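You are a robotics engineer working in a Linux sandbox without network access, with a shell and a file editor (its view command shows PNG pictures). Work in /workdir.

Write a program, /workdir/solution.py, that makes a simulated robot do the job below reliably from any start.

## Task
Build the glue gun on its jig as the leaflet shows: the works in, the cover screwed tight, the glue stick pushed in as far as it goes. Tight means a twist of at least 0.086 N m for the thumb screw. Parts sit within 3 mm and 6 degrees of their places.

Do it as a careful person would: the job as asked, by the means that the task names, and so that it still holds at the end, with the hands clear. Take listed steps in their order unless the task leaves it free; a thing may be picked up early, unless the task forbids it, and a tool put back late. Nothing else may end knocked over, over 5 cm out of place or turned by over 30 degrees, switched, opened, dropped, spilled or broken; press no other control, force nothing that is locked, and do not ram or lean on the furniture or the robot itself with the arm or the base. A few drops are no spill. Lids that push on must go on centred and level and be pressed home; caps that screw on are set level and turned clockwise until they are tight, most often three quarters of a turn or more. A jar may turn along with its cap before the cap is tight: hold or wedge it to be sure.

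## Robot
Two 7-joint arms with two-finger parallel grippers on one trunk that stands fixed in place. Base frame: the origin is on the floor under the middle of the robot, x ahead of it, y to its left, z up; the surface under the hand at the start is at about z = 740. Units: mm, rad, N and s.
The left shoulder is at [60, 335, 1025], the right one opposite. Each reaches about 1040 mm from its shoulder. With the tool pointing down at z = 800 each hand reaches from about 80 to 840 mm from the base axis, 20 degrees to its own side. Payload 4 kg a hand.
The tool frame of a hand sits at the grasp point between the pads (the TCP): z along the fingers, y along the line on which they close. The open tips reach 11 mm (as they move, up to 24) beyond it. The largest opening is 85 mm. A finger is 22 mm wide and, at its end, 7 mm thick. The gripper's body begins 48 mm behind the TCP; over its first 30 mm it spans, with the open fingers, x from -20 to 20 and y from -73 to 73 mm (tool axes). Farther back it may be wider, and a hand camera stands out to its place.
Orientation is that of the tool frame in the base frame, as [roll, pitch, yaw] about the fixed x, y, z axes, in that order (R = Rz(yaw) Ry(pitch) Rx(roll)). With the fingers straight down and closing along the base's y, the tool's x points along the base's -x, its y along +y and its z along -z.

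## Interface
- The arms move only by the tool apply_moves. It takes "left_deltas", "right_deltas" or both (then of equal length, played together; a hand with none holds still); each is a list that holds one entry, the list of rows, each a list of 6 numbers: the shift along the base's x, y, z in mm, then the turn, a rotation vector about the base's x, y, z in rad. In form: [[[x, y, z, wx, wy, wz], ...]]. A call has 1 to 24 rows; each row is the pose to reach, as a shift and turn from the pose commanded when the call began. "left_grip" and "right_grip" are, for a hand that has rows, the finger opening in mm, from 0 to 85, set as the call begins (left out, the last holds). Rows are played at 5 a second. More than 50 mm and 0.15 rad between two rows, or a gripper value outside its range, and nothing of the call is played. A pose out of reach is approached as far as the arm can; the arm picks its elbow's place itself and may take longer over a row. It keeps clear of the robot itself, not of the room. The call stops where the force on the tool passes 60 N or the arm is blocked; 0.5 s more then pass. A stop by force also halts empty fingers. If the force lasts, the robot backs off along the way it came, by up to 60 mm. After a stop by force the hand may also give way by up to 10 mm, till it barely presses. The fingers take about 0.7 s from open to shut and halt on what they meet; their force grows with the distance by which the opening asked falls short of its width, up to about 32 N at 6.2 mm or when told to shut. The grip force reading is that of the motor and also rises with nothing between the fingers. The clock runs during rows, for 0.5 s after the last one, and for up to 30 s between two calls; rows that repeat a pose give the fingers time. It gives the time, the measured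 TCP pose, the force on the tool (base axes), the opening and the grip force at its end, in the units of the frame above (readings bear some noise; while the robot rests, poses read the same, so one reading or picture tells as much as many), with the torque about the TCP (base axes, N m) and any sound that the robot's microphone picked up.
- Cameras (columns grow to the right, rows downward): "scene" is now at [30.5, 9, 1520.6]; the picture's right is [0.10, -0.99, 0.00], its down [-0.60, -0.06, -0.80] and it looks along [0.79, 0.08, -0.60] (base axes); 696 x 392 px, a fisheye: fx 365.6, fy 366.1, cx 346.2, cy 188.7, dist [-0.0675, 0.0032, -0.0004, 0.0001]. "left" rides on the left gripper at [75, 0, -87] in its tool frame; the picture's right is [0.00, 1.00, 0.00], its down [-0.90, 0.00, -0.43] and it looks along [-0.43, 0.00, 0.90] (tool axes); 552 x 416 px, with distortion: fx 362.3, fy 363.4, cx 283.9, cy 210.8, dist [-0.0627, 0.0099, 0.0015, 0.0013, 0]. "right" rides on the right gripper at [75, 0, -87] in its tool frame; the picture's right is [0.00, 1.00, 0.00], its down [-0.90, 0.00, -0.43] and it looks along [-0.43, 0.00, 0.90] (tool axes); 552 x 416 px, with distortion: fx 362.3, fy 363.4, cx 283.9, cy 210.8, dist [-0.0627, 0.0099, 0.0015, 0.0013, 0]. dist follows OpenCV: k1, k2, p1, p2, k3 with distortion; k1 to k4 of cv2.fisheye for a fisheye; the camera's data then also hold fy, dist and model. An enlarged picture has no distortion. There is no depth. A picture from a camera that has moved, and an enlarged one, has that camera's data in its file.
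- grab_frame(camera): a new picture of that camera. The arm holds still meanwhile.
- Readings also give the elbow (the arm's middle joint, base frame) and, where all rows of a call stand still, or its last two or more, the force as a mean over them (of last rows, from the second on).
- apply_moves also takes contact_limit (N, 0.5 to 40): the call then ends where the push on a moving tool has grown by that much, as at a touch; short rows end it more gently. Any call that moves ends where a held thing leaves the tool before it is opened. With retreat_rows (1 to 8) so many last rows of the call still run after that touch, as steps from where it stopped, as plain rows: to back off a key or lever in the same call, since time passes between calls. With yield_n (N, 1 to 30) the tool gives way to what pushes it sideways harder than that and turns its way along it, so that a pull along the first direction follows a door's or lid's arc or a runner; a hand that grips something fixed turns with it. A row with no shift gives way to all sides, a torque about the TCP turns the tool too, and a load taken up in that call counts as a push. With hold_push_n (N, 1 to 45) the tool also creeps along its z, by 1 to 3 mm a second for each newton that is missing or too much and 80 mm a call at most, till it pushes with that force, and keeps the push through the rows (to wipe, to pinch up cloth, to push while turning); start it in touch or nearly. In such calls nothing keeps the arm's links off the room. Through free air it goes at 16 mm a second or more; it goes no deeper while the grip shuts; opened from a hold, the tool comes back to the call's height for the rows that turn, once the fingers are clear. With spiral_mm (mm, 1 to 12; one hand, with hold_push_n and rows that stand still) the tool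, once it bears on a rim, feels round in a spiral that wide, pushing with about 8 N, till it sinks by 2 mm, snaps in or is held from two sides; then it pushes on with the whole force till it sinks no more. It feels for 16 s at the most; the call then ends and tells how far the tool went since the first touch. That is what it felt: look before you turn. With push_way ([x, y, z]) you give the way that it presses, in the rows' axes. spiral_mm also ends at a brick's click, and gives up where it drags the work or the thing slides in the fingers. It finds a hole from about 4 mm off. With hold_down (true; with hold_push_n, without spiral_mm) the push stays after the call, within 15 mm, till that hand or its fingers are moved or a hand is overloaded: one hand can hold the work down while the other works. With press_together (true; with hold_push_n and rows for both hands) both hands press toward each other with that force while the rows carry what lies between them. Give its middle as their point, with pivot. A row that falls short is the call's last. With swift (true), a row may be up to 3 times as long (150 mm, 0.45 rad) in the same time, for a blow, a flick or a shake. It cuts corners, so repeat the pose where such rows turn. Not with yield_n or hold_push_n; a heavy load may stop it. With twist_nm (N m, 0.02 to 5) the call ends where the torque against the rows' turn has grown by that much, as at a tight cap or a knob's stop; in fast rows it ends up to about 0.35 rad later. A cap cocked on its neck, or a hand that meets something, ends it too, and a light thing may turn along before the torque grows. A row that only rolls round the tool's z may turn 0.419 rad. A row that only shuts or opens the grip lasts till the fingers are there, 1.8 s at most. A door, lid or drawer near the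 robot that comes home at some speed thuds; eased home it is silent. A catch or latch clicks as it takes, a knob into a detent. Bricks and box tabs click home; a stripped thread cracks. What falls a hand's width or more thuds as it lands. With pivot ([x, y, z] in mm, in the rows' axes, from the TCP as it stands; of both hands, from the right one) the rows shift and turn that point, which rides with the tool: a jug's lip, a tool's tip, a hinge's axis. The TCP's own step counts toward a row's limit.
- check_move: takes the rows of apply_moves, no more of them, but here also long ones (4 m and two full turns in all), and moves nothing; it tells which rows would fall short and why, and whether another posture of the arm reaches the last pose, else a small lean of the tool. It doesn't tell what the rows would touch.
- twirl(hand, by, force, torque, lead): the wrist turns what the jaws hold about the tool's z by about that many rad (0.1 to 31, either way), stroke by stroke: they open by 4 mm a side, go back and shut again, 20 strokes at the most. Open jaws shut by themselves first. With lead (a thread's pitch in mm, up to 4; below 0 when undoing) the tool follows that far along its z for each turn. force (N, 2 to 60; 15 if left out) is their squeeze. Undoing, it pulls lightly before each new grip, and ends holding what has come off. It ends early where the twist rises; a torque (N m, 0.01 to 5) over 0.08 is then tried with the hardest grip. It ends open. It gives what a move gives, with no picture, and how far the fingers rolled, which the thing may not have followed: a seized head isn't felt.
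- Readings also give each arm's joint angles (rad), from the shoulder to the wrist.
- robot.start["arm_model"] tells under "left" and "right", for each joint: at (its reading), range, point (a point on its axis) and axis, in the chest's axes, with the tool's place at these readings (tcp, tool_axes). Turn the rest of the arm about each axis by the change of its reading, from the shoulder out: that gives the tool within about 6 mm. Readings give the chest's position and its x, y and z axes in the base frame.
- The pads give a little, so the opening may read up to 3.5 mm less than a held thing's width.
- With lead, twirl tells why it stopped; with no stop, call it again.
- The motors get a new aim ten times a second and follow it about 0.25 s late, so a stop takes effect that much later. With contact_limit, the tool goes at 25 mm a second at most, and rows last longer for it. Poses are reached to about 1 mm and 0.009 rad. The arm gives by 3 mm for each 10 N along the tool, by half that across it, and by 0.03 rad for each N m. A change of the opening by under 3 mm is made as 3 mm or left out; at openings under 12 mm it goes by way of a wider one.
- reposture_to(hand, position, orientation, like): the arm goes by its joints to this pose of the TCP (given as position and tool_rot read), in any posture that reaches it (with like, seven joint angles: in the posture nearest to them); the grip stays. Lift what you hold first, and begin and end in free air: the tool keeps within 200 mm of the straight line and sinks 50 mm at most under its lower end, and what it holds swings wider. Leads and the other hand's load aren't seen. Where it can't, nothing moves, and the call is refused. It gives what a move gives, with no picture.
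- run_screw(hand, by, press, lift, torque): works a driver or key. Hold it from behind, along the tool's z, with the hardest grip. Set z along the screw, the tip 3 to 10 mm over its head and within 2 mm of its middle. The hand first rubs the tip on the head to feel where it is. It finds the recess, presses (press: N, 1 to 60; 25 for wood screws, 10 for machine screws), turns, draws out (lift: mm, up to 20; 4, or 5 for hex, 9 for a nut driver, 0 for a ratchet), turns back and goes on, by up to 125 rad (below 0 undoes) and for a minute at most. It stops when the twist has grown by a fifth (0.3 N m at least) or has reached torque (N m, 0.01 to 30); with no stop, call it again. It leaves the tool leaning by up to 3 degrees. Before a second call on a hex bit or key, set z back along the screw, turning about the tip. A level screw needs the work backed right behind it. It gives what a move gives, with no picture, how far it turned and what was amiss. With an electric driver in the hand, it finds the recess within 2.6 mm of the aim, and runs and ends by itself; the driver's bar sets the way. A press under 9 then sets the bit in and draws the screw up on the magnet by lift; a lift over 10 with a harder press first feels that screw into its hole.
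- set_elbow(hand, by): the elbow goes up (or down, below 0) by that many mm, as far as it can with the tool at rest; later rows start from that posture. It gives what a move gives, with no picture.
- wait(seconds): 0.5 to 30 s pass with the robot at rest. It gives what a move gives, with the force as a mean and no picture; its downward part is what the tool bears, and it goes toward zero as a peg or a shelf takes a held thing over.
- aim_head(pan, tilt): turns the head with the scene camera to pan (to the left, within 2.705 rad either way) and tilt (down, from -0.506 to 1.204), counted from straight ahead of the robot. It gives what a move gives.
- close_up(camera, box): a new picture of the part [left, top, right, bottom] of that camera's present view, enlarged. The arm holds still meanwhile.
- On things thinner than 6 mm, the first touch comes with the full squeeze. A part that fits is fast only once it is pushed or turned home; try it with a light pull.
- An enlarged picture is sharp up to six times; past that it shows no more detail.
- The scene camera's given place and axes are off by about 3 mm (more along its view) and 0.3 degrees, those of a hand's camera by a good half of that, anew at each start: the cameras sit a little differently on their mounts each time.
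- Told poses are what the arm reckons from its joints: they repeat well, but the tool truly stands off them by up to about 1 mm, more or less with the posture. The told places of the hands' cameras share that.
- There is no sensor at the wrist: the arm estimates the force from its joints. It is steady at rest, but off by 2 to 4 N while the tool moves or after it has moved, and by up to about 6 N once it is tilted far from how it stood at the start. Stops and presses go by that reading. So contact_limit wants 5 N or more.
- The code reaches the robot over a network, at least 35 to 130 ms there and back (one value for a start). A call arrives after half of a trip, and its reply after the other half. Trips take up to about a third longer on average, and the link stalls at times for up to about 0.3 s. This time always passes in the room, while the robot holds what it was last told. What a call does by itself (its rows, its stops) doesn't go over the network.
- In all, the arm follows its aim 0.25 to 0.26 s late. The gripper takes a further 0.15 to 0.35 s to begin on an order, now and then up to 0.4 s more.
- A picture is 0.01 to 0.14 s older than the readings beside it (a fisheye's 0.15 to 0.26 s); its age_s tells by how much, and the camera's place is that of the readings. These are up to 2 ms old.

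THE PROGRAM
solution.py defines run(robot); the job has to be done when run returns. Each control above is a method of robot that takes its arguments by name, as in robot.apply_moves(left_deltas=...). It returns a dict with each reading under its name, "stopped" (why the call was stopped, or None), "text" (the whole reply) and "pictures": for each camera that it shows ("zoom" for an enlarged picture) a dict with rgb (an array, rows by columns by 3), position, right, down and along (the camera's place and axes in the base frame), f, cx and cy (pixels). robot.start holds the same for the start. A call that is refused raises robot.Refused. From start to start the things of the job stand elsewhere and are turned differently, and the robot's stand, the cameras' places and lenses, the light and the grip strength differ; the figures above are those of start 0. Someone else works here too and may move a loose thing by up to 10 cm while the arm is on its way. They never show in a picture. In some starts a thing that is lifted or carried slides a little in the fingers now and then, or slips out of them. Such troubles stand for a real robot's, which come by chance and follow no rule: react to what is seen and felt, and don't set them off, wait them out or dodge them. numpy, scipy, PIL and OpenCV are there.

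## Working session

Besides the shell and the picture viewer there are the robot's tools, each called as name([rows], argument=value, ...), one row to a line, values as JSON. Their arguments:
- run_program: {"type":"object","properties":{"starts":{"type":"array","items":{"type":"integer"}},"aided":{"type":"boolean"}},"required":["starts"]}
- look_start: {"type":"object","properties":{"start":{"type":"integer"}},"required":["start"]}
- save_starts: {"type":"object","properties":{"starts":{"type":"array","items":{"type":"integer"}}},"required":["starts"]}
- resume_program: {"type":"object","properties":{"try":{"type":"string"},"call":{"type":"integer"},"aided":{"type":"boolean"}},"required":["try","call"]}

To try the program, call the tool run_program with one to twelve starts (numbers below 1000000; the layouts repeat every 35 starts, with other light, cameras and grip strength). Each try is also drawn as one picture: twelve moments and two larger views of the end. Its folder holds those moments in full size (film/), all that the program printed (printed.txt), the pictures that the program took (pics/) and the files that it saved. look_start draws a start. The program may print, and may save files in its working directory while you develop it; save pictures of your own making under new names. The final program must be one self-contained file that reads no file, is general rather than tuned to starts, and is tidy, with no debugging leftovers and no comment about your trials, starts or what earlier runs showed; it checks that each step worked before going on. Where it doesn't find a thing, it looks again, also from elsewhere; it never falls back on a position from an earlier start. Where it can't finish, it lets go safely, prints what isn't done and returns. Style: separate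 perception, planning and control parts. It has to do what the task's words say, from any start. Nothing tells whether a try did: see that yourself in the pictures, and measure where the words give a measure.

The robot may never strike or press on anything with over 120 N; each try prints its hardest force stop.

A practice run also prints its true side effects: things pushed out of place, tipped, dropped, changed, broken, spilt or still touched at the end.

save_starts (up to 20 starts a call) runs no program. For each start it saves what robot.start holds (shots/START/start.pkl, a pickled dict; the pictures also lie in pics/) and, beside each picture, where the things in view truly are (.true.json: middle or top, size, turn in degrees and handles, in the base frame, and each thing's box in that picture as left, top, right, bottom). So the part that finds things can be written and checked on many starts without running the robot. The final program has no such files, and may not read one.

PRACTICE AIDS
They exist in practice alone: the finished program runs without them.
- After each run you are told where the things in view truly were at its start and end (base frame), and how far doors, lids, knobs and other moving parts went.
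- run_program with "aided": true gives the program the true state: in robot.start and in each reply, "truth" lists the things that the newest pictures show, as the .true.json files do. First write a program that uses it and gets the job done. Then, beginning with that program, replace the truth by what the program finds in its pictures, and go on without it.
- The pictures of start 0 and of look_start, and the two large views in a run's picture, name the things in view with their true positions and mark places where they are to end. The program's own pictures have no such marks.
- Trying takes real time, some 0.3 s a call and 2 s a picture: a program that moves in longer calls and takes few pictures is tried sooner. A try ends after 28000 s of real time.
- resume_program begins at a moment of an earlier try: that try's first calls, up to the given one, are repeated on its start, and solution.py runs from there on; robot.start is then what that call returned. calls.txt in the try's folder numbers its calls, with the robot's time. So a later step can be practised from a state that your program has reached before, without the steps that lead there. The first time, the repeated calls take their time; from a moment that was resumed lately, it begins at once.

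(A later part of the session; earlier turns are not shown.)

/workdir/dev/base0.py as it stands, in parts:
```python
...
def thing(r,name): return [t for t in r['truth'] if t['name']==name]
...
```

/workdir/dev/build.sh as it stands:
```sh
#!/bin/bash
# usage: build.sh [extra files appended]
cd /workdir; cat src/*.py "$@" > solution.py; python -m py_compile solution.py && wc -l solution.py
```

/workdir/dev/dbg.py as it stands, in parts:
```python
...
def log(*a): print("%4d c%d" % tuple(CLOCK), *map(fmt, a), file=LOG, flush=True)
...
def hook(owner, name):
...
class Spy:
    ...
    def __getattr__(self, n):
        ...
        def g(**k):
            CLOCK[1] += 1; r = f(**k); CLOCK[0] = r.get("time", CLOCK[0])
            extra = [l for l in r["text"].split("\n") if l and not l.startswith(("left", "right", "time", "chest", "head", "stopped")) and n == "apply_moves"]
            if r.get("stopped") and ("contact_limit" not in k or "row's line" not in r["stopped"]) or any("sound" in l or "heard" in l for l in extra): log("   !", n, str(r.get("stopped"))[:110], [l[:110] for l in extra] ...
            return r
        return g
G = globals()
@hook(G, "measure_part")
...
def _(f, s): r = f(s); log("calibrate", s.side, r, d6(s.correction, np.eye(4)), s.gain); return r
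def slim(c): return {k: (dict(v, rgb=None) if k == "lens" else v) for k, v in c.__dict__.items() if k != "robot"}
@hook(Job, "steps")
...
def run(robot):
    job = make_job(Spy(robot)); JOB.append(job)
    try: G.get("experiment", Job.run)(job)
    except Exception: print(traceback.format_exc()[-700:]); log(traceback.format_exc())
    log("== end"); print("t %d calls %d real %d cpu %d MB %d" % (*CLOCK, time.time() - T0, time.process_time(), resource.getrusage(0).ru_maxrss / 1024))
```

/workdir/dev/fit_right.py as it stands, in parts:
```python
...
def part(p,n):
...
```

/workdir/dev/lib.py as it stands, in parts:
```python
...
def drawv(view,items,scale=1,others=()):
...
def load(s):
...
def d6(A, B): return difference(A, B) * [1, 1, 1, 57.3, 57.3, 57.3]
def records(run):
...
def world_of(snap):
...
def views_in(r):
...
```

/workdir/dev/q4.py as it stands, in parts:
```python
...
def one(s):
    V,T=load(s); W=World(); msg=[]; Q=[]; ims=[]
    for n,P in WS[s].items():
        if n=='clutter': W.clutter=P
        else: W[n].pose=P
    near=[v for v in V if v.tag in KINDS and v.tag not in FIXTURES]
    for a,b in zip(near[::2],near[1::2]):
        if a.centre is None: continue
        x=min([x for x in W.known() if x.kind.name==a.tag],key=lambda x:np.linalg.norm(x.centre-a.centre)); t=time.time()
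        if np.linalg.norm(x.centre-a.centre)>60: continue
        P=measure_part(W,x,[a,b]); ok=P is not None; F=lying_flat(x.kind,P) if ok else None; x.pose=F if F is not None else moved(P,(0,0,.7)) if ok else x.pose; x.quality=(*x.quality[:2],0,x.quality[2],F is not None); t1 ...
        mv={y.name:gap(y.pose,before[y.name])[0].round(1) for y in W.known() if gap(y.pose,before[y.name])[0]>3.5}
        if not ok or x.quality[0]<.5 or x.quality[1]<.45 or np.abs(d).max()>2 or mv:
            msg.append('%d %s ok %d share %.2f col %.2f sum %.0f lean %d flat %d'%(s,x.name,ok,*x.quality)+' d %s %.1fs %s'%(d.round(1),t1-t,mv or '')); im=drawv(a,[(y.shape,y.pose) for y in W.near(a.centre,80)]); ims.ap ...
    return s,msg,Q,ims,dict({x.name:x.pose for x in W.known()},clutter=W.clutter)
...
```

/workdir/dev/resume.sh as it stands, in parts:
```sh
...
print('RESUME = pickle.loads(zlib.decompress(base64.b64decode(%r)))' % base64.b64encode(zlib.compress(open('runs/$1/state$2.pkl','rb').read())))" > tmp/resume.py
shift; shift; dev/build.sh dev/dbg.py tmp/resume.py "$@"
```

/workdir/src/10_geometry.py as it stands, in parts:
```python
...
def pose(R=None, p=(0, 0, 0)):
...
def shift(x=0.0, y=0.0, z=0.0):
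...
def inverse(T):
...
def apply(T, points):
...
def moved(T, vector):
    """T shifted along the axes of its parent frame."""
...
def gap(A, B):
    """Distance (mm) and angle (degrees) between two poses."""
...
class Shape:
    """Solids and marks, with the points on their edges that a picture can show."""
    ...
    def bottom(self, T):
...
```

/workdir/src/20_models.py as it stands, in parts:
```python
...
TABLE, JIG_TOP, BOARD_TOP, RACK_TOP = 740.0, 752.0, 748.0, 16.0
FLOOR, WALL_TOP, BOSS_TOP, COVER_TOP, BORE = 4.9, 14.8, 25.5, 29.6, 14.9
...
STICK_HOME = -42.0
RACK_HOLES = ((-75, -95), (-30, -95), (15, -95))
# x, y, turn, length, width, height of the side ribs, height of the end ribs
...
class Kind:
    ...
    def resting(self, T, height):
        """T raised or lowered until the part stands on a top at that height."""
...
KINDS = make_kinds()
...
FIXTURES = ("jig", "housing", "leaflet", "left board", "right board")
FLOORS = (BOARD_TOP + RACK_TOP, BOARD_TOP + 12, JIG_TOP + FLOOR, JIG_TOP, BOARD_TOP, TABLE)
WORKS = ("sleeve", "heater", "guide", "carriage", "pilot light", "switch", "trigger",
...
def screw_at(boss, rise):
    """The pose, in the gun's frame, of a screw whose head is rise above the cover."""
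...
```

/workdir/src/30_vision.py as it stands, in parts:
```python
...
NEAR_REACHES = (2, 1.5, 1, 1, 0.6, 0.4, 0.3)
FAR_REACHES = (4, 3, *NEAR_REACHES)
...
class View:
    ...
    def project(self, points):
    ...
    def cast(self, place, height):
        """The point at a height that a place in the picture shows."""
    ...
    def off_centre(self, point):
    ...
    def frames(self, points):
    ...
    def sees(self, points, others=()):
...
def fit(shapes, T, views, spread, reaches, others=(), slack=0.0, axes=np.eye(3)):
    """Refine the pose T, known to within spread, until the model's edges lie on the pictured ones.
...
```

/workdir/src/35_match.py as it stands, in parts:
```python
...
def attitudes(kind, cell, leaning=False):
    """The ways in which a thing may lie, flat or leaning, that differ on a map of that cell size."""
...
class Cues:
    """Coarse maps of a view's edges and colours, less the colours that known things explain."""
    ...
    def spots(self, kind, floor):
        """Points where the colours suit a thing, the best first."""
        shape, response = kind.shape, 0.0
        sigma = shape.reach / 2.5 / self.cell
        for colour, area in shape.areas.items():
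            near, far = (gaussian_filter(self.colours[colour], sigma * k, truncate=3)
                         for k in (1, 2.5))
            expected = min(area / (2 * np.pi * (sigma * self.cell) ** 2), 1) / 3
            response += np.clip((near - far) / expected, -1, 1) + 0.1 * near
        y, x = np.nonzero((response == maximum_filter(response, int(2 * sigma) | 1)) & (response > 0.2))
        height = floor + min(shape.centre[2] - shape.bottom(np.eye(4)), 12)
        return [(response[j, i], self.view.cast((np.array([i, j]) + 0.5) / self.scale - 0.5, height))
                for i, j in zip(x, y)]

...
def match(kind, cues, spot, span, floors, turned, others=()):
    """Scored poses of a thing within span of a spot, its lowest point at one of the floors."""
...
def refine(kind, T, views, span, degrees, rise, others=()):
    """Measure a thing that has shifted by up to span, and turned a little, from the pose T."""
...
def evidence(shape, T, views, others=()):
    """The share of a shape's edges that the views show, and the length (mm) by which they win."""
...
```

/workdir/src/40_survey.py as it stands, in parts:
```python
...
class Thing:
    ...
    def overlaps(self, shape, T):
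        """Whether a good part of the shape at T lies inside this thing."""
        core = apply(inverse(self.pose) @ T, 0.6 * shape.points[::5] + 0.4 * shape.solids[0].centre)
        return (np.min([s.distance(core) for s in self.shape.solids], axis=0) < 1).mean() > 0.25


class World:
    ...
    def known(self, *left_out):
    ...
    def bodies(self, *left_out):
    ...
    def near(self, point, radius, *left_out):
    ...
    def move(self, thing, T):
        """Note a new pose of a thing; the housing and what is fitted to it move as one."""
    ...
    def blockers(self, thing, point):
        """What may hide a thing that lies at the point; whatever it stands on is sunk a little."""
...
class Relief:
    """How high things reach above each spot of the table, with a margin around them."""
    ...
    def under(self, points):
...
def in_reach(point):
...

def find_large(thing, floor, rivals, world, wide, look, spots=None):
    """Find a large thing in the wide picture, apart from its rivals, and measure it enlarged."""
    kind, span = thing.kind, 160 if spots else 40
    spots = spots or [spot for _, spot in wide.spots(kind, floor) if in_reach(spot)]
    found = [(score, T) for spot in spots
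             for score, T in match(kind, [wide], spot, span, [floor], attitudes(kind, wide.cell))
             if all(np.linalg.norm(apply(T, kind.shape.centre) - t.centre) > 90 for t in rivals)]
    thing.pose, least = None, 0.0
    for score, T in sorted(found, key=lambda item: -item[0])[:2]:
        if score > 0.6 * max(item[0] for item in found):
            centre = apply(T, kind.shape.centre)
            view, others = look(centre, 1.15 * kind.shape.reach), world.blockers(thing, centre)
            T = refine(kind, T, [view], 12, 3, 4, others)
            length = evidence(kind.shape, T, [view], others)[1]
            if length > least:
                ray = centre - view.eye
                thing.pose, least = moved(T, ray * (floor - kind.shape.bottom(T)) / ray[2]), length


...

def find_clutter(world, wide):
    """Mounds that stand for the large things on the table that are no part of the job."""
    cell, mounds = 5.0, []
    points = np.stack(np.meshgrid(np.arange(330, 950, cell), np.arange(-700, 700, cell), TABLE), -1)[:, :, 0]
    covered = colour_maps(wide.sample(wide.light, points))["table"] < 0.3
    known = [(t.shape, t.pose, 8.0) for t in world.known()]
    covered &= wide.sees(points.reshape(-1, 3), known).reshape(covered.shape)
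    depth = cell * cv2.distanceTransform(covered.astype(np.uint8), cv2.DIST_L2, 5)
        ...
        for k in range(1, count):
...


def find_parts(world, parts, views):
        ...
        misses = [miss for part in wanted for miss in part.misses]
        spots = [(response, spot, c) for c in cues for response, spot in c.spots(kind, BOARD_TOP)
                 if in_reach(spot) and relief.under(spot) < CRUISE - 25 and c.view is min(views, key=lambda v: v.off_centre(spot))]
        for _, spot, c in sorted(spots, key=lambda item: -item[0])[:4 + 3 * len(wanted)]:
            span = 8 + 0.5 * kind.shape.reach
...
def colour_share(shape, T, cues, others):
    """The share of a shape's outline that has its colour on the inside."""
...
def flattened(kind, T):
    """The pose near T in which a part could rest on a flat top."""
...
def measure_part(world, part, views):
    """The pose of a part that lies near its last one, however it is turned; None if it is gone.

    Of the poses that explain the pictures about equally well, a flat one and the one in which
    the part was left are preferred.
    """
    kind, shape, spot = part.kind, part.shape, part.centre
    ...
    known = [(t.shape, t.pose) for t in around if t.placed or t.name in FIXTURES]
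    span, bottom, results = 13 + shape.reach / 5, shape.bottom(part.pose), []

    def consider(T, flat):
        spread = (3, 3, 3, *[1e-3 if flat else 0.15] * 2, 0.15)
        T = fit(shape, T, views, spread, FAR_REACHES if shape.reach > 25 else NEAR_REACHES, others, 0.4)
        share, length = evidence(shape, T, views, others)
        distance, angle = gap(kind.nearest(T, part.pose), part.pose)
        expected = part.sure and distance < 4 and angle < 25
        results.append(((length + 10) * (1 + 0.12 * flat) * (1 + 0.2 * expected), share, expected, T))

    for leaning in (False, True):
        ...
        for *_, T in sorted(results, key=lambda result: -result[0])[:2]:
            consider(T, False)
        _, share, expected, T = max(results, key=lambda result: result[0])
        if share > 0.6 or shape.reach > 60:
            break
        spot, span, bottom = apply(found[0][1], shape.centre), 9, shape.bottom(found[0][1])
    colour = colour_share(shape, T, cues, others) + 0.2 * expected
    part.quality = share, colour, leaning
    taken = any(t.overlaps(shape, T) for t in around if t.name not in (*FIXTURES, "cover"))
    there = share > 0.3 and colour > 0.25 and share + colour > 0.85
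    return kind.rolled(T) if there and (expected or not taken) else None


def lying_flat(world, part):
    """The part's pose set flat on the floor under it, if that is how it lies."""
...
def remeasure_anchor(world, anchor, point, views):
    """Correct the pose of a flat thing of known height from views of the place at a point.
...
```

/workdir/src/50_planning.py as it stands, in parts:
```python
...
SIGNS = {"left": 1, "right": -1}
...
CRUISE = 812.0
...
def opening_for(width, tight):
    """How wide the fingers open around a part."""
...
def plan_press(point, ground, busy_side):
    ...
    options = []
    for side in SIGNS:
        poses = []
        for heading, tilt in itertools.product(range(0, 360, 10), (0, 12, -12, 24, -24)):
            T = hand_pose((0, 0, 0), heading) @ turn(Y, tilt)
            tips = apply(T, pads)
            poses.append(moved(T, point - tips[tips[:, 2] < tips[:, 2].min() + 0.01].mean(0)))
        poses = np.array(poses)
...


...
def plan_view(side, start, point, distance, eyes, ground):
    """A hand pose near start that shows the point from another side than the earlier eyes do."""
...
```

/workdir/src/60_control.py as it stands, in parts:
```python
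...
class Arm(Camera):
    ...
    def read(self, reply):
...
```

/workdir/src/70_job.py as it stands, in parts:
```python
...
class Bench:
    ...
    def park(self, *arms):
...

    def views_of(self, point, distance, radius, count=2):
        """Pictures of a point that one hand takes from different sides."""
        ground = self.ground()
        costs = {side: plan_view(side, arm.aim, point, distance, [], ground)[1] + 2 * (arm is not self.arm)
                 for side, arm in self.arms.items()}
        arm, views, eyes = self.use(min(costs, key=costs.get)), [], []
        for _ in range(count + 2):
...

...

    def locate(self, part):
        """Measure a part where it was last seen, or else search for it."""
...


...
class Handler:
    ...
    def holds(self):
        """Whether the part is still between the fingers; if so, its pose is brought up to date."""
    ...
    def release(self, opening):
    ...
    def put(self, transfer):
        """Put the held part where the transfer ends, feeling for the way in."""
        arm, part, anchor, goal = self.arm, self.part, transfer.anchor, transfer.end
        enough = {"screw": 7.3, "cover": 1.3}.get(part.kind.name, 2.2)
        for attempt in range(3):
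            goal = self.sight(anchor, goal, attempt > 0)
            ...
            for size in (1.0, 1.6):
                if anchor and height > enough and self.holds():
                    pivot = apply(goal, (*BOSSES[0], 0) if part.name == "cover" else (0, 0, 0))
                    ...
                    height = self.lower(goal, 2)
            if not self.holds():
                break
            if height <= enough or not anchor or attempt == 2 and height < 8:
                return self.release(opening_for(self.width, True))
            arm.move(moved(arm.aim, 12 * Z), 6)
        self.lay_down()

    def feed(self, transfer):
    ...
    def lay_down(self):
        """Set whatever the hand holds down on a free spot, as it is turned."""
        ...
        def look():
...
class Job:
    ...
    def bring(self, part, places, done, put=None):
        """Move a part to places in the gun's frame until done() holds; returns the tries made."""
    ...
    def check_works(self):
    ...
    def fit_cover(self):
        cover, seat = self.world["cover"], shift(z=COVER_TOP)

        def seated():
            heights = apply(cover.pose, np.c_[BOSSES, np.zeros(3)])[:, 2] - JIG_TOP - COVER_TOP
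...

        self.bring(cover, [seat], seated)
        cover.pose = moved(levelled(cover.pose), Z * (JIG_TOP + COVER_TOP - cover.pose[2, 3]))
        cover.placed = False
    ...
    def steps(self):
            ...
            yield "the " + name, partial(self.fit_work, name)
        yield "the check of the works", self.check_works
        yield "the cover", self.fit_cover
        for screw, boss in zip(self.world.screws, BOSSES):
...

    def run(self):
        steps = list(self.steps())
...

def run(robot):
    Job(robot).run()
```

View /workdir/tmp/a.png

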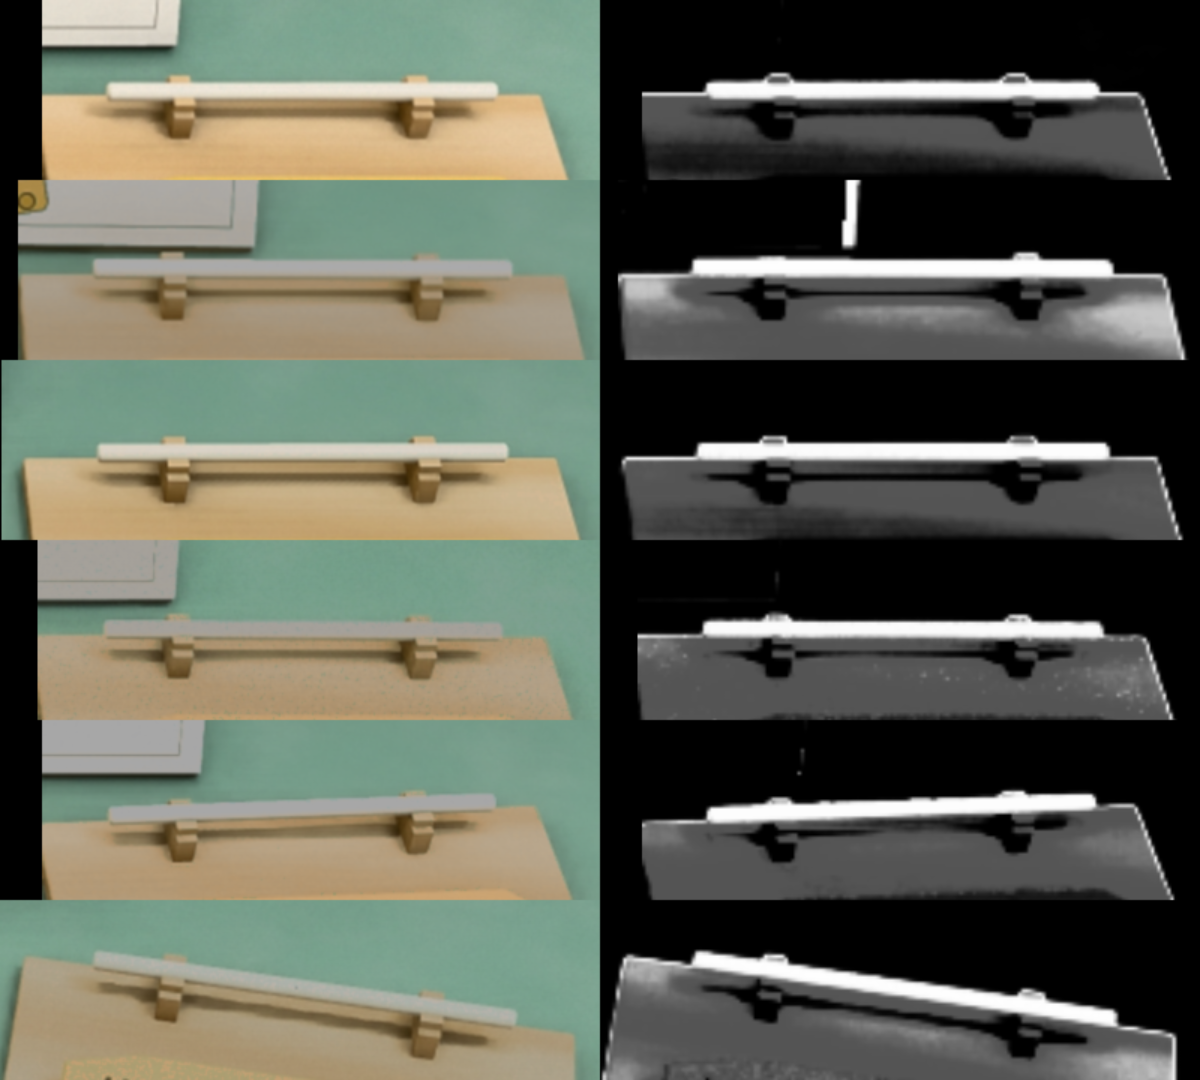

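```bash
cd /workdir && cp -r src old/s7a && python - <<'E'
import re
def sub(f,a,b,n=1):
    s=open(f).read(); assert s.count(a)>=1,(f,a); open(f,'w').write(s.replace(a,b,n))
M,V,S,J='src/20_models.py','src/35_match.py','src/40_survey.py','src/70_job.py'
sub(M,'RACK_HOLES = ((-75, -95), (-30, -95), (15, -95))','RACK_HOLES, CRADLE = ((-75, -95), (-30, -95), (15, -95)), (0, 111, 15.5)')
sub(M,'FLOORS = (','GLOSSY = ("cover", "screw")\nFLOORS = (')
sub(V,'gaussian_filter(self.colours[colour], sigma * k, truncate=3)','gaussian_filter(self.colours[colour] ** 2, sigma * k, truncate=3)')
s=open(S).read(); a=s.index('def find_large(thing'); b=s.index('def find_clutter')
s=s[:a]+'''def find_large(thing, floor, spots, span, rivals, world, wide, look):
    """Find a large thing within span of the spots but off its rivals, and measure it enlarged."""
    kind, best = thing.kind, []
    shunned = [t.centre for t in world.known() if t.name in rivals] + thing.misses
    found = [(score, T) for spot in spots
             for score, T in match(kind, [wide], spot, span, [floor], attitudes(kind, wide.cell))
             if all(np.linalg.norm(apply(T, kind.shape.centre) - point) > 90 for point in shunned)]
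    for score, T in sorted(found, key=lambda item: -item[0]):
        if score > 0.6 * max(item[0] for item in found) and all(max(gap(T, P)) > 20 for P in best):
            best.append(T)
    least = 0.0
    for T in best[:3]:
        centre = apply(T, kind.shape.centre)
        view, others = look(centre, 1.15 * kind.shape.reach), world.blockers(thing, centre)
        T = refine(kind, T, [view], 12, 3, 4, others)
        length = evidence(kind.shape, T, [view], others)[1]
        if length > least:
            ray = centre - view.eye
            thing.pose, least = moved(T, ray * (floor - kind.shape.bottom(T)) / ray[2]), length


def find_fixtures(world, wide, look):
    """Find the housing on its jig, the cover, the boards and the leaflet."""
    cues = Cues(wide, wide.cast(wide.middle, TABLE), 4.0)

    def search(name, floor, rivals, spots=None, span=40):
        if world[name].pose is None:
            if spots is None:
                spots = [spot for _, spot in cues.spots(KINDS[name], floor) if in_reach(spot)]
            find_large(world[name], floor, spots, span, rivals, world, cues, look)

    search("housing", JIG_TOP, ["cover"])
    everywhere = np.array(list(itertools.product((460, 700), range(-480, 481, 240), [BOARD_TOP])))
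    search("cover", BOARD_TOP, ["housing"], everywhere, 124)
    search("right board", TABLE, ["left board"])
    search("left board", TABLE, ["right board"])
    gun = world["jig"].pose = world["housing"].pose
    if gun is not None:
        search("leaflet", TABLE, [], [gun[:3, 3] + (200, 0, 100)], 160)


'''+s[b:]
open(S,'w').write(s)
sub(S,'''        spots = [(response, spot, c) for c in cues for response, spot in c.spots(kind, BOARD_TOP)
                 if in_reach(spot) and relief.under(spot) < CRUISE - 25 and c.view is min(views, key=lambda v: v.off_centre(spot))]
''','''        likely = [(9.0, apply(world["right board"].pose, CRADLE))] * (kind.name == "stick")
        spots = [(response, spot, c) for c in cues
                 for response, spot in c.spots(kind, BOARD_TOP) + likely
                 if in_reach(spot) and relief.under(spot) < CRUISE - 25 and c.view.frames(spot)
                 and c.view is min(views, key=lambda v: v.off_centre(spot))]
''')
sub(S,'''    Of the poses that explain the pictures about equally well, a flat one and the one in which
    the part was left are preferred.
''','''    Of the poses that explain the pictures about equally well, a flat one and the one in which
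    the part was left are preferred; one that leans on nothing is unlikely.
''')
sub(S,'''    span, bottom, results = 13 + shape.reach / 5, shape.bottom(part.pose), []
''','''    span, bottom, results = 13 + shape.reach / 5, shape.bottom(part.pose), []
    relief = Relief([(t.shape, t.pose) for t in around], 1.5)
''')
sub(S,'''        results.append(((length + 10) * (1 + 0.12 * flat) * (1 + 0.2 * expected), share, expected, T))
''','''        odds = 1.12 if flat else 1.0 if np.ptp(relief.under(apply(T, shape.points))) > 2 else 0.8
        results.append(((length + 10) * odds * (1 + 0.2 * expected), share, expected, T))
''')
sub(S,'colour = colour_share(shape, T, cues, others) + 0.2 * expected','colour = max(colour_share(shape, T, cues, others), 0.3 * (kind.name in GLOSSY)) + 0.2 * expected')
sub(J,'''    def views_of(self, point, distance, radius, count=2):
        """Pictures of a point that one hand takes from different sides."""
        ground = self.ground()
        costs = {side: plan_view(side, arm.aim, point, distance, [], ground)[1] + 2 * (arm is not self.arm)
                 for side, arm in self.arms.items()}
''','''    def views_of(self, point, distance, radius, count=2, favoured=None):
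        """Pictures of a point that one hand takes from different sides."""
        ground = self.ground()
        costs = {side: plan_view(side, arm.aim, point, distance, [], ground)[1]
                 - 2 * (arm is self.arm) - 20 * (arm is favoured) for side, arm in self.arms.items()}
''')
sub(J,'''    def locate(self, part):''','''    def gauge_housing(self, arm):
        """Measure the housing as an arm sees it that cannot do so while it holds its load."""
        housing = self.world["housing"]
        views = self.views_of(housing.centre, 230, 115, favoured=arm)
        remeasure_anchor(self.world, housing, housing.centre, views)

    def locate(self, part):''')
sub(J,'''        """Put the held part where the transfer ends, feeling for the way in."""''','''        """Put the held part where the transfer ends; returns whether it found its way in."""''')
sub(J,'''        enough = {"screw": 7.3, "cover": 1.3}.get(part.kind.name, 2.2)
''','''        snug, enough = {"screw": (3.5, 7.3), "cover": (1.3, 1.3)}.get(part.kind.name, (2.2, 2.2))
''')
sub(J,'if anchor and height > enough and self.holds():','if anchor and height > snug and self.holds():')
sub(J,'''            if height <= enough or not anchor or attempt == 2 and height < 8:
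                return self.release(opening_for(self.width, True))
            arm.move(moved(arm.aim, 12 * Z), 6)
        self.lay_down()
''','''            if height <= enough or not anchor or attempt == 2 and height < enough + 1.5:
                self.release(opening_for(self.width, True))
                return True
            arm.move(moved(arm.aim, 12 * Z), 6)
        self.lay_down()
        return False
''')
sub(J,'''        if not self.holds():
            part.pose = None
        part.sure = False
''','''        if not self.holds():
            T = self.arm.pose @ self.in_hand
            below = Relief(self.world.bodies(part), 0.0).under(apply(T, part.shape.points))
            part.pose = part.kind.resting(T, np.percentile(below, 80))
        part.sure = False
''')
sub(J,'''        cover, seat = self.world["cover"], shift(z=COVER_TOP)

''','''        bench, cover, seat = self.bench, self.world["cover"], shift(z=COVER_TOP)

        def make_ready():
            bench.locate(cover)
            if np.linalg.norm(cover.centre - self.world["housing"].centre) > 160:
                arm = bench.arm
                self.check_works()
                bench.gauge_housing(arm)

        def put(transfer):
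            if not self.hands.put(transfer):
                make_ready()

''')
sub(J,'        self.bring(cover, [seat], seated)\n','        make_ready()\n        self.bring(cover, [seat], seated, put)\n')
sub(J,'        yield "the check of the works", self.check_works\n','')
s=open(J).read(); a=s.index('    def run(self):'); b=s.index('def run(robot)')
s=s[:a]+'''    def trouble_with(self, action):
        """Carry out an action; returns what kept it from its end, if anything did."""
        try:
            action()
        except Exception as reason:
            return reason
        return None

    def let_go(self):
        if self.hands.part:
            self.hands.lay_down()
        self.bench.park(*self.bench.arms.values())

    def run(self):
        steps, failures = list(self.steps()), 0
        while steps and failures < 2:
            trouble = self.trouble_with(steps[0][1])
            if trouble:
                failures += 1
                self.trouble_with(self.let_go)
            else:
                steps, failures = steps[1:], 0
        if steps:
            print(f"Stopped: {trouble}. Not done:", ", ".join(name for name, _ in steps))
        self.trouble_with(self.let_go)


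'''+s[b:]
open(J,'w').write(s)
D='dev/dbg.py'
sub(D,'''            return r
        return g
''','''            for side in SIGNS:
                if side + "_deltas" in k or k.get("hand") == side: print(CLOCK[1], side, *r[side + "_position"], *r[side + "_tool_rot"], *r[side + "_elbow"], *r[side + "_joint angles"], file=TRC, flush=True)
            return r
        return g
TRC = open("trace.txt", "w")
''')
sub(D,'def slim(c)','''@hook(Job, "trouble_with")
def _(f, s, action):
    r = f(s, action)
    if r:
        log("TROUBLE", "".join(traceback.format_exception(r))[-600:] if not isinstance(r, Stuck) else r)
        if not isinstance(r, Stuck) or not RETRY: raise r
    return r
RETRY = False
def slim(c)''')
sub(D,'except Exception: print(traceback.format_exc()[-700:]); log(traceback.format_exc())','except Exception: print(traceback.format_exc()[-300:])')
sub(D,'''if r.get("stopped") and ("contact''','''extra = [l for l in extra if "so far" not in l]
            if r.get("stopped") and ("contact''')
E
cat > dev/q12.py <<'E'
exec(open('/workdir/dev/lib.py').read())
cv2.setNumThreads(1)
for s in (14,4):
  for R in [r for r in records('037_start%d'%s) if r['what']=='part' and r['name']=='screw 1'][:7]:
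    W=world_of(R['world']); V=views_in(R); x=W['screw 1']
    if np.linalg.norm(x.centre-W['housing'].pose[:3,3])>60: continue
    T=measure_part(W,x,V); print(s,R['call'],'real',np.round(x.quality,2),T is not None and (inverse(W['housing'].pose)@T)[:3,3].round(1))
    for b in ((28,13.5),(0,-25),(-40,-5)):
        x.pose=W['housing'].pose@screw_at(b,5); x.sure=True
        if all(v.sees(x.pose[None,:3,3]) for v in V): T=measure_part(W,x,V); print('    empty',b,np.round(x.quality,2),T is not None and (inverse(W['housing'].pose)@T)[:3,3].round(1))
R=[r for r in records('037_start6') if r['what']=='part' and r['name']=='heater'][:2]
for r in R: W=world_of(r['world']); x=W['heater']; T=measure_part(W,x,views_in(r)); print(x.quality,T[2,:3])
E
OMP_NUM_THREADS=1 python dev/q12.py; cat dev/q3.py
```

```text
14 395 real [0.67 0.3  0.  ] [-25.9 -23.7  37.8]
    empty (28, 13.5) [0.79 0.3  0.  ] False
    empty (0, -25) [0.47 0.3  1.  ] False
    empty (-40, -5) [0.64 0.3  1.  ] [-26.1 -23.5  38.5]
4 622 real [0.74 0.3  1.  ] [-34.1 -29.5  39.5]
    empty (0, -25) [0.58 0.3  1.  ] False
    empty (-40, -5) [0.5 0.3 1. ] False
4 638 real [0.69 0.5  0.  ] [-26.6 -22.3  39.4]
    empty (0, -25) [0.38 0.3  1.  ] False
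    empty (-40, -5) [0.49 0.3  1.  ] False
(np.float64(0.5923574239761477), np.float32(0.7372777), True) [0.015 0.59  0.807]
(np.float64(0.536347846979194), np.float32(0.7348385), True) [0.011 0.171 0.985]
exec(open('/workdir/dev/lib.py').read())
from multiprocessing import Pool
cv2.setNumThreads(1)
def one(s):
    V,T=load(s); t=time.time(); W=World(); msg=[]
    def look(c,r): return V[8] if r>250 else min(V[5:8],key=lambda v:v.off_centre(c))
    find_fixtures(W,V[0],look); miss=[n for n in FIXTURES+('cover',) if W[n].pose is None]; t1=time.time()
    hv=[v for v in V if v.tag=='housing']; H=W['housing']
    G=refine(H.kind,H.pose,hv,12,1.5,.3); off=(G[:3,3]-H.pose[:3,3])*(1,1,0); e=evidence(H.shape,G,hv)
    for x in W.known(): x.pose=moved(x.pose,off)
    for v in V[:9]: v.pose=moved(v.pose,off)
    H.pose=W['jig'].pose=G
    W.clutter=find_clutter(W,V[0]); parts=[x for x in W.things.values() if x.pose is None]; t2=time.time(); miss2=find_parts(W,parts,V[1:5]); t3=time.time()
    msg.append('%d off %s housing share %.2f missing %s %s  %.1fs %.1fs'%(s,off[:2].round(1),e[0],miss,[m.name for m in miss2],t1-t,t3-t2))
    for x in W.known():
        tr=[y for y in T if y['name']==TN.get(x.kind.name) and 'centre' in y]
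        if not tr: continue
        d=min((x.centre-y['centre'] for y in tr),key=np.linalg.norm)
        alt=[f[0] for f in find_parts.found if f[1] is x.kind and not any(p.overlaps(x.shape,f[2]) for p in W.known() if p.kind is x.kind)]
        sc=getattr(x,'score',0)
        if x.name not in('housing','cover') and (np.abs(d).max()>7 or (alt and max(alt)>.7*sc)): msg.append('   %s d %s score %.0f alt %.0f'%(x.name,d.round(),sc,max(alt,default=0)))
    im=drawv(V[0],[(Shape(a.solids,(),4),b) if a.reach>50 else (a,b) for a,b in W.bodies()],2)[350:850]
    return s,msg,im,dict({x.name:x.pose for x in W.known()},clutter=W.clutter),{x.name:getattr(x,'score',0) for x in W.known()}
with Pool(2) as p: R=p.map(one,[int(a) for a in sys.argv[1:]] or list(datafiles()),1)
for r in R: print('\n'.join(r[1]))
for n in R[0][4]: print(n,[int(r[4].get(n,-1)) for r in R]) if R[0][4][n] else 0
pickle.dump({r[0]:r[3] for r in R},open('/workdir/data/worlds.pkl','wb'))
vz.save('/workdir/tmp/a.png',vz.sheet([r[2] for r in R],3,.48,[r[0] for r in R]))
```

```bash
cd /workdir && cat > dev/q12.py <<'E'
exec(open('/workdir/dev/lib.py').read())
cv2.setNumThreads(1); ims=[]
R=[r for r in records('037_start6') if r['what']=='part' and r['name']=='heater'][:2]
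for r in R:
    W=world_of(r['world']); x=W['heater']; V=views_in(r); T=measure_part(W,x,V); F=fit(x.shape,flattened(x.kind,x.pose),V,(3,3,3,1e-3,1e-3,.15),FAR_REACHES,(),.4)
    print(evidence(x.shape,T,V),evidence(x.shape,F,V),F[:3,3],np.ptp(Relief([(t.shape,t.pose) for t in W.near(x.centre,70,x)],1.5).under(apply(T,x.shape.points))))
    for v in V:
        u=(v.project(x.centre)*2).astype(int); ims+=[cv2.convertScaleAbs(np.pad(i,((220,220),(220,220),(0,0)))[u[1]:u[1]+440,u[0]:u[0]+440],alpha=1.2) for i in (drawv(v,[(x.shape,F)],2),)]
cv2.imwrite('/workdir/tmp/a.png',np.hstack(ims)[...,::-1])
E
OMP_NUM_THREADS=1 python dev/q12.py
```

```text
(np.float64(0.5923574239761477), np.float64(122.87319559311426)) (np.float64(0.46676377604673175), np.float64(70.66966256380846)) [753.525 265.042 757.133] 0.0
(np.float64(0.536347846979194), np.float64(94.68198644840533)) (np.float64(0.42637061993795516), np.float64(53.25734710153074)) [753.501 264.865 757.413] 0.0
```

View /workdir/tmp/a.png

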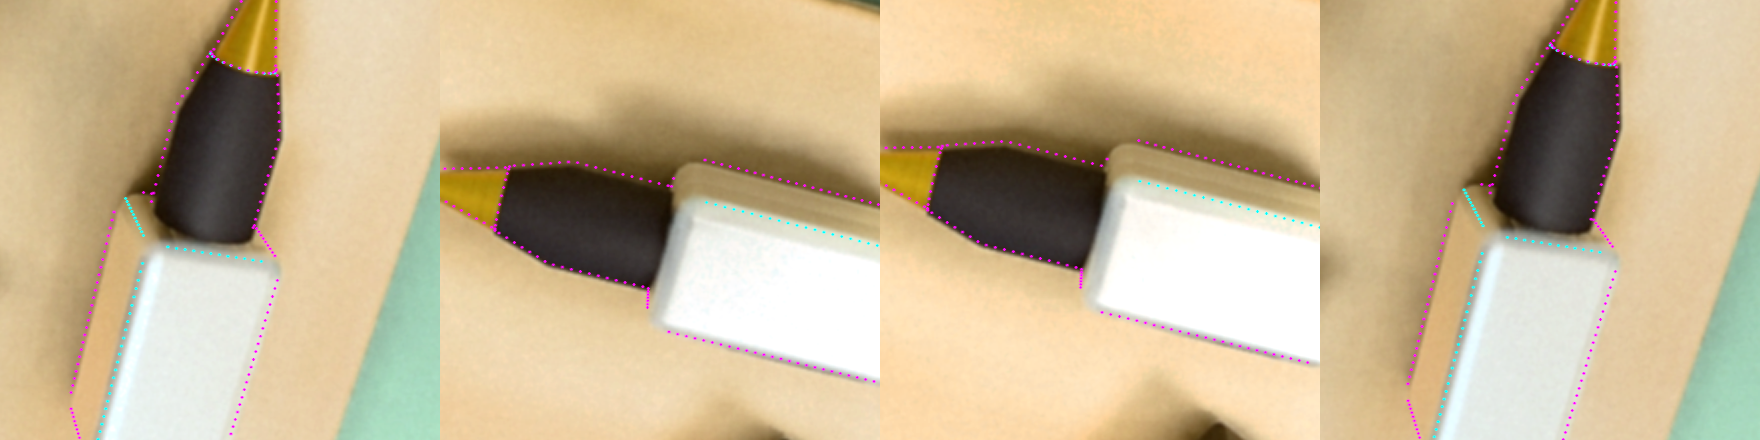

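```bash
cd /workdir && cat > dev/q12.py <<'E'
exec(open('/workdir/dev/lib.py').read())
cv2.setNumThreads(1); ims=[]
nose=Shape(KINDS['heater'].shape.solids[1:],(),1.2)
for s in (6,2,14,0,4,8):
  for r in [r for r in records('037_start%d'%s) if r['what']=='part' and r['name']=='heater'][:2]:
    W=world_of(r['world']); x=W['heater']; V=views_in(r); O=W.blockers(x,x.centre); T=measure_part(W,x,V)
    F=flattened(x.kind,T); F2=fit(x.shape,F,V,(1,1,1,1e-3,1e-3,.05),(.6,.4,.3),O,.4)
    N=fit(nose,F,V,(2,2,2,1e-3,1e-3,.1),NEAR_REACHES,O+[(Shape(x.shape.solids[:1]),F,0)],.4)
    print(s,T[2,:3].round(2),*['%.2f/%.0f'%evidence(x.shape,P,V,O) for P in (T,F,F2,N)],d6(T,N)[[0,1,2,5]].round(1),d6(F2,N)[[0,1,2,5]].round(1),'nose %.2f/%.0f'%evidence(nose,N,V,O))
E
OMP_NUM_THREADS=1 python dev/q12.py
```

```text
6 [0.02 0.59 0.81] 0.59/123 0.56/110 0.60/128 0.65/150 [0.4 0.  0.7 0.9] [ 0.1 -0.  -0.4  0. ] nose 0.73/99
6 [0.01 0.17 0.99] 0.54/95 0.58/116 0.56/108 0.61/129 [0.5 0.  0.2 0.8] [ 0.4 -0.  -0.6  0.5] nose 0.69/89
2 [-0. -0.  1.] 0.76/195 0.76/195 0.77/196 0.77/196 [-0.  -0.1 -0.4  0. ] [-0.1 -0.  -0.5  0. ] nose 0.73/99
2 [-0. -0. -1.] 0.75/174 0.75/174 0.75/174 0.74/170 [-0.1 -0.  -0.  -0.2] [-0.1 -0.  -0.  -0.2] nose 0.66/82
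14 [-0. -0.  1.] 0.59/126 0.59/127 0.59/129 0.58/121 [-0.1  0.   0.  -0. ] [-0.1  0.1  0.1  0. ] nose 0.58/67
14 [-0. -0.  1.] 0.65/148 0.65/148 0.65/146 0.68/161 [ 0.1  0.1 -0.7  0.1] [ 0.   0.1 -0.8  0. ] nose 0.65/80
0 [-0.  0.  1.] 0.72/186 0.72/186 0.72/187 0.73/188 [ 0.1  0.  -0.  -0.1] [ 0.1  0.  -0.  -0.1] nose 0.71/93
0 [-0. -0. -1.] 0.70/157 0.70/157 0.70/156 0.68/149 [-0.1 -0.  -0.1 -0.2] [-0.1 -0.  -0.1 -0.2] nose 0.64/78
4 [-0.  0.  1.] 0.71/167 0.71/166 0.71/166 0.71/165 [ 0.1  0.1  0.2 -0. ] [ 0.1  0.2  0.2 -0. ] nose 0.68/84
4 [-0. -0. -1.] 0.71/160 0.71/160 0.71/159 0.71/158 [-0.1 -0.   0.1 -0.1] [-0.  -0.   0.1 -0.1] nose 0.65/80
8 [-0. -0.  1.] 0.64/143 0.64/143 0.64/142 0.66/152 [ 0.  -0.  -0.3 -0. ] [-0.  -0.1 -0.4 -0. ] nose 0.60/71
8 [-0. -0.  1.] 0.74/168 0.74/168 0.74/166 0.73/160 [ 0.  -0.2  0.4  0.2] [ 0.  -0.2  0.4  0.3] nose 0.55/57
```

```bash
cd /workdir && python - <<'E'
def sub(f,a,b,n=1):
    s=open(f).read(); assert s.count(a)>=1,(f,a); open(f,'w').write(s.replace(a,b,n))
S='src/40_survey.py'
sub(S,'''        """Whether a good part of the shape at T lies inside this thing."""
        core = apply(inverse(self.pose) @ T, 0.6 * shape.points[::5] + 0.4 * shape.solids[0].centre)
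''','''        """Whether a good part of the main body of the shape at T lies inside this thing."""
        body = shape.points[shape.owner[shape.edge] == 0]
        core = apply(inverse(self.pose) @ T, 0.6 * body[::3] + 0.4 * shape.solids[0].centre)
''')
sub(S,'''    def consider(T, flat):
        spread = (3, 3, 3, *[1e-3 if flat else 0.15] * 2, 0.15)
        T = fit(shape, T, views, spread, FAR_REACHES if shape.reach > 25 else NEAR_REACHES, others, 0.4)
''','''    def consider(T, flat, reaches=FAR_REACHES if shape.reach > 25 else NEAR_REACHES):
        T = fit(shape, T, views, (3, 3, 3, *[1e-3 if flat else 0.15] * 2, 0.15), reaches, others, 0.4)
''')
sub(S,'''            consider(T, False)
''','''            consider(T, False)
            consider(flattened(kind, results[-1][-1]), True, NEAR_REACHES[-3:])
''')
sub(S,'''    taken = any(t.overlaps(shape, T) for t in around if t.name not in (*FIXTURES, "cover"))
''','''    taken = shape.reach < 60 and any(t.overlaps(shape, T) for t in around if t.name not in FIXTURES)
''')
sub('dev/q4.py','F=lying_flat(x.kind,P) if ok else None','x.pose=P if ok else x.pose; F=lying_flat(W,x) if ok else None')
E
export OMP_NUM_THREADS=1; time python dev/q3.py && time python dev/q4.py
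```

```text
0 off [ 0.8 -2.8] housing share 0.67 missing [] []  6.8s 7.4s
   carriage d [ 3.  1. -0.] score 40 alt 38
   pilot light d [3. 1. 0.] score 40 alt 41
   screw 3 d [-6.  3.  7.] score 43 alt 24
15 off [-8.9 -6.8] housing share 0.76 missing [] []  7.6s 7.4s
19 off [ 1.8 -2.3] housing share 0.54 missing [] []  7.0s 7.4s
36 off [-2.4 -2.5] housing share 0.75 missing [] []  7.7s 7.3s
   pilot light d [-170.  226.  -16.] score 13 alt 16
39 off [3.4 2.6] housing share 0.78 missing [] []  7.2s 7.7s
40 off [ 7.9 -0.5] housing share 0.77 missing [] []  7.7s 7.6s
   carriage d [ 0. -2.  0.] score 60 alt 54
   pilot light d [-0. -3.  0.] score 37 alt 30
   cell d [-8. -4. 12.] score 136 alt 39
   screw 3 d [ 13.  -5. -16.] score 50 alt 31
42 off [-6.5  2.1] housing share 0.76 missing [] []  6.5s 7.4s
43 off [1.4 2.4] housing share 0.71 missing [] []  7.4s 8.0s
   carriage d [-0. -1. -0.] score 61 alt 44
   trigger d [-1. -1.  2.] score 52 alt 41
44 off [-3.5 -3. ] housing share 0.66 missing [] []  8.0s 7.6s
48 off [ 2.8 -0.5] housing share 0.69 missing [] []  7.3s 8.0s
49 off [-6.3  3.2] housing share 0.80 missing [] []  7.9s 7.6s
57 off [3.9 2. ] housing share 0.78 missing [] []  8.4s 8.0s
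   pilot light d [-2. -1.  0.] score 41 alt 31
sleeve [86, 96, 101, 95, 96, 106, 95, 100, 85, 86, 96, 92]
heater [95, 99, 114, 113, 93, 81, 88, 100, 121, 116, 129, 103]
guide [88, 91, 81, 73, 99, 91, 86, 78, 90, 84, 98, 78]
carriage [40, 60, 55, 70, 51, 59, 62, 61, 61, 63, 68, 63]
pilot light [40, 47, 50, 13, 43, 36, 39, 50, 42, 46, 42, 41]
switch [98, 79, 75, 90, 85, 79, 76, 88, 74, 89, 83, 78]
trigger [138, 66, 66, 161, 124, 126, 154, 51, 141, 159, 142, 144]
charging module [87, 71, 44, 82, 87, 77, 87, 71, 87, 80, 77, 81]
cell [165, 166, 177, 163, 143, 136, 175, 172, 164, 164, 180, 166]
stick [226, 240, 240, 226, 262, 242, 264, 191, 249, 262, 212, 231]
screw 1 [59, 73, 80, 74, 74, 71, 69, 69, 70, 73, 72, 71]
screw 2 [52, 59, 52, 52, 53, 61, 52, 59, 59, 59, 50, 51]
screw 3 [43, 52, 52, 52, 51, 50, 50, 48, 53, 51, 44, 50]
15 stick ok 1 share 0.72 col 0.93 sum 0 lean 0 flat 1 d [ 0.3 -2.   0.5] 1.0s 
40 screw 1 ok 1 share 0.61 col 0.89 sum 0 lean 0 flat 1 d [ 0.4 -0.3  0. ] 0.4s {'right board': np.float64(3.8)}
48 charging module ok 1 share 0.67 col 0.42 sum 0 lean 0 flat 1 d [ 0.  -1.4  0. ] 0.4s 
sleeve share [0.627 0.718] colour [0.971 1.   ] lean 0.00 flat 0.92 t 0.5 0.1
heater share [0.633 0.687] colour [0.59 0.68] lean 0.00 flat 0.75 t 0.8 0.1
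guide share [0.524 0.654] colour [0.7   0.838] lean 0.08 flat 0.92 t 0.7 0.1
carriage share [0.655 0.745] colour [0.582 0.718] lean 0.00 flat 0.92 t 0.5 0.1
pilot light share [0.617 0.701] colour [0.471 0.55 ] lean 0.00 flat 1.00 t 0.4 0.1
switch share [0.672 0.706] colour [0.769 0.903] lean 0.00 flat 1.00 t 0.7 0.1
trigger share [0.542 0.588] colour [0.57  0.824] lean 0.58 flat 0.67 t 4.9 0.1
charging module share [0.595 0.679] colour [0.423 0.997] lean 0.25 flat 0.92 t 0.7 0.1
cell share [0.689 0.763] colour [0.925 0.957] lean 0.00 flat 0.83 t 0.5 0.1
cover share [0.626 0.664] colour [0.771 0.955] lean 0.00 flat 0.58 t 2.8 0.3
screw share [0.527 0.638] colour [0.646 0.897] lean 0.17 flat 0.86 t 0.5 0.1
stick share [0.546 0.677] colour [0.865 0.925] lean 0.00 flat 0.83 t 0.9 0.2
real	1m39.668s
user	3m11.146s
sys	0m1.229s

real	1m43.873s
user	3m23.953s
sys	0m0.561s
```

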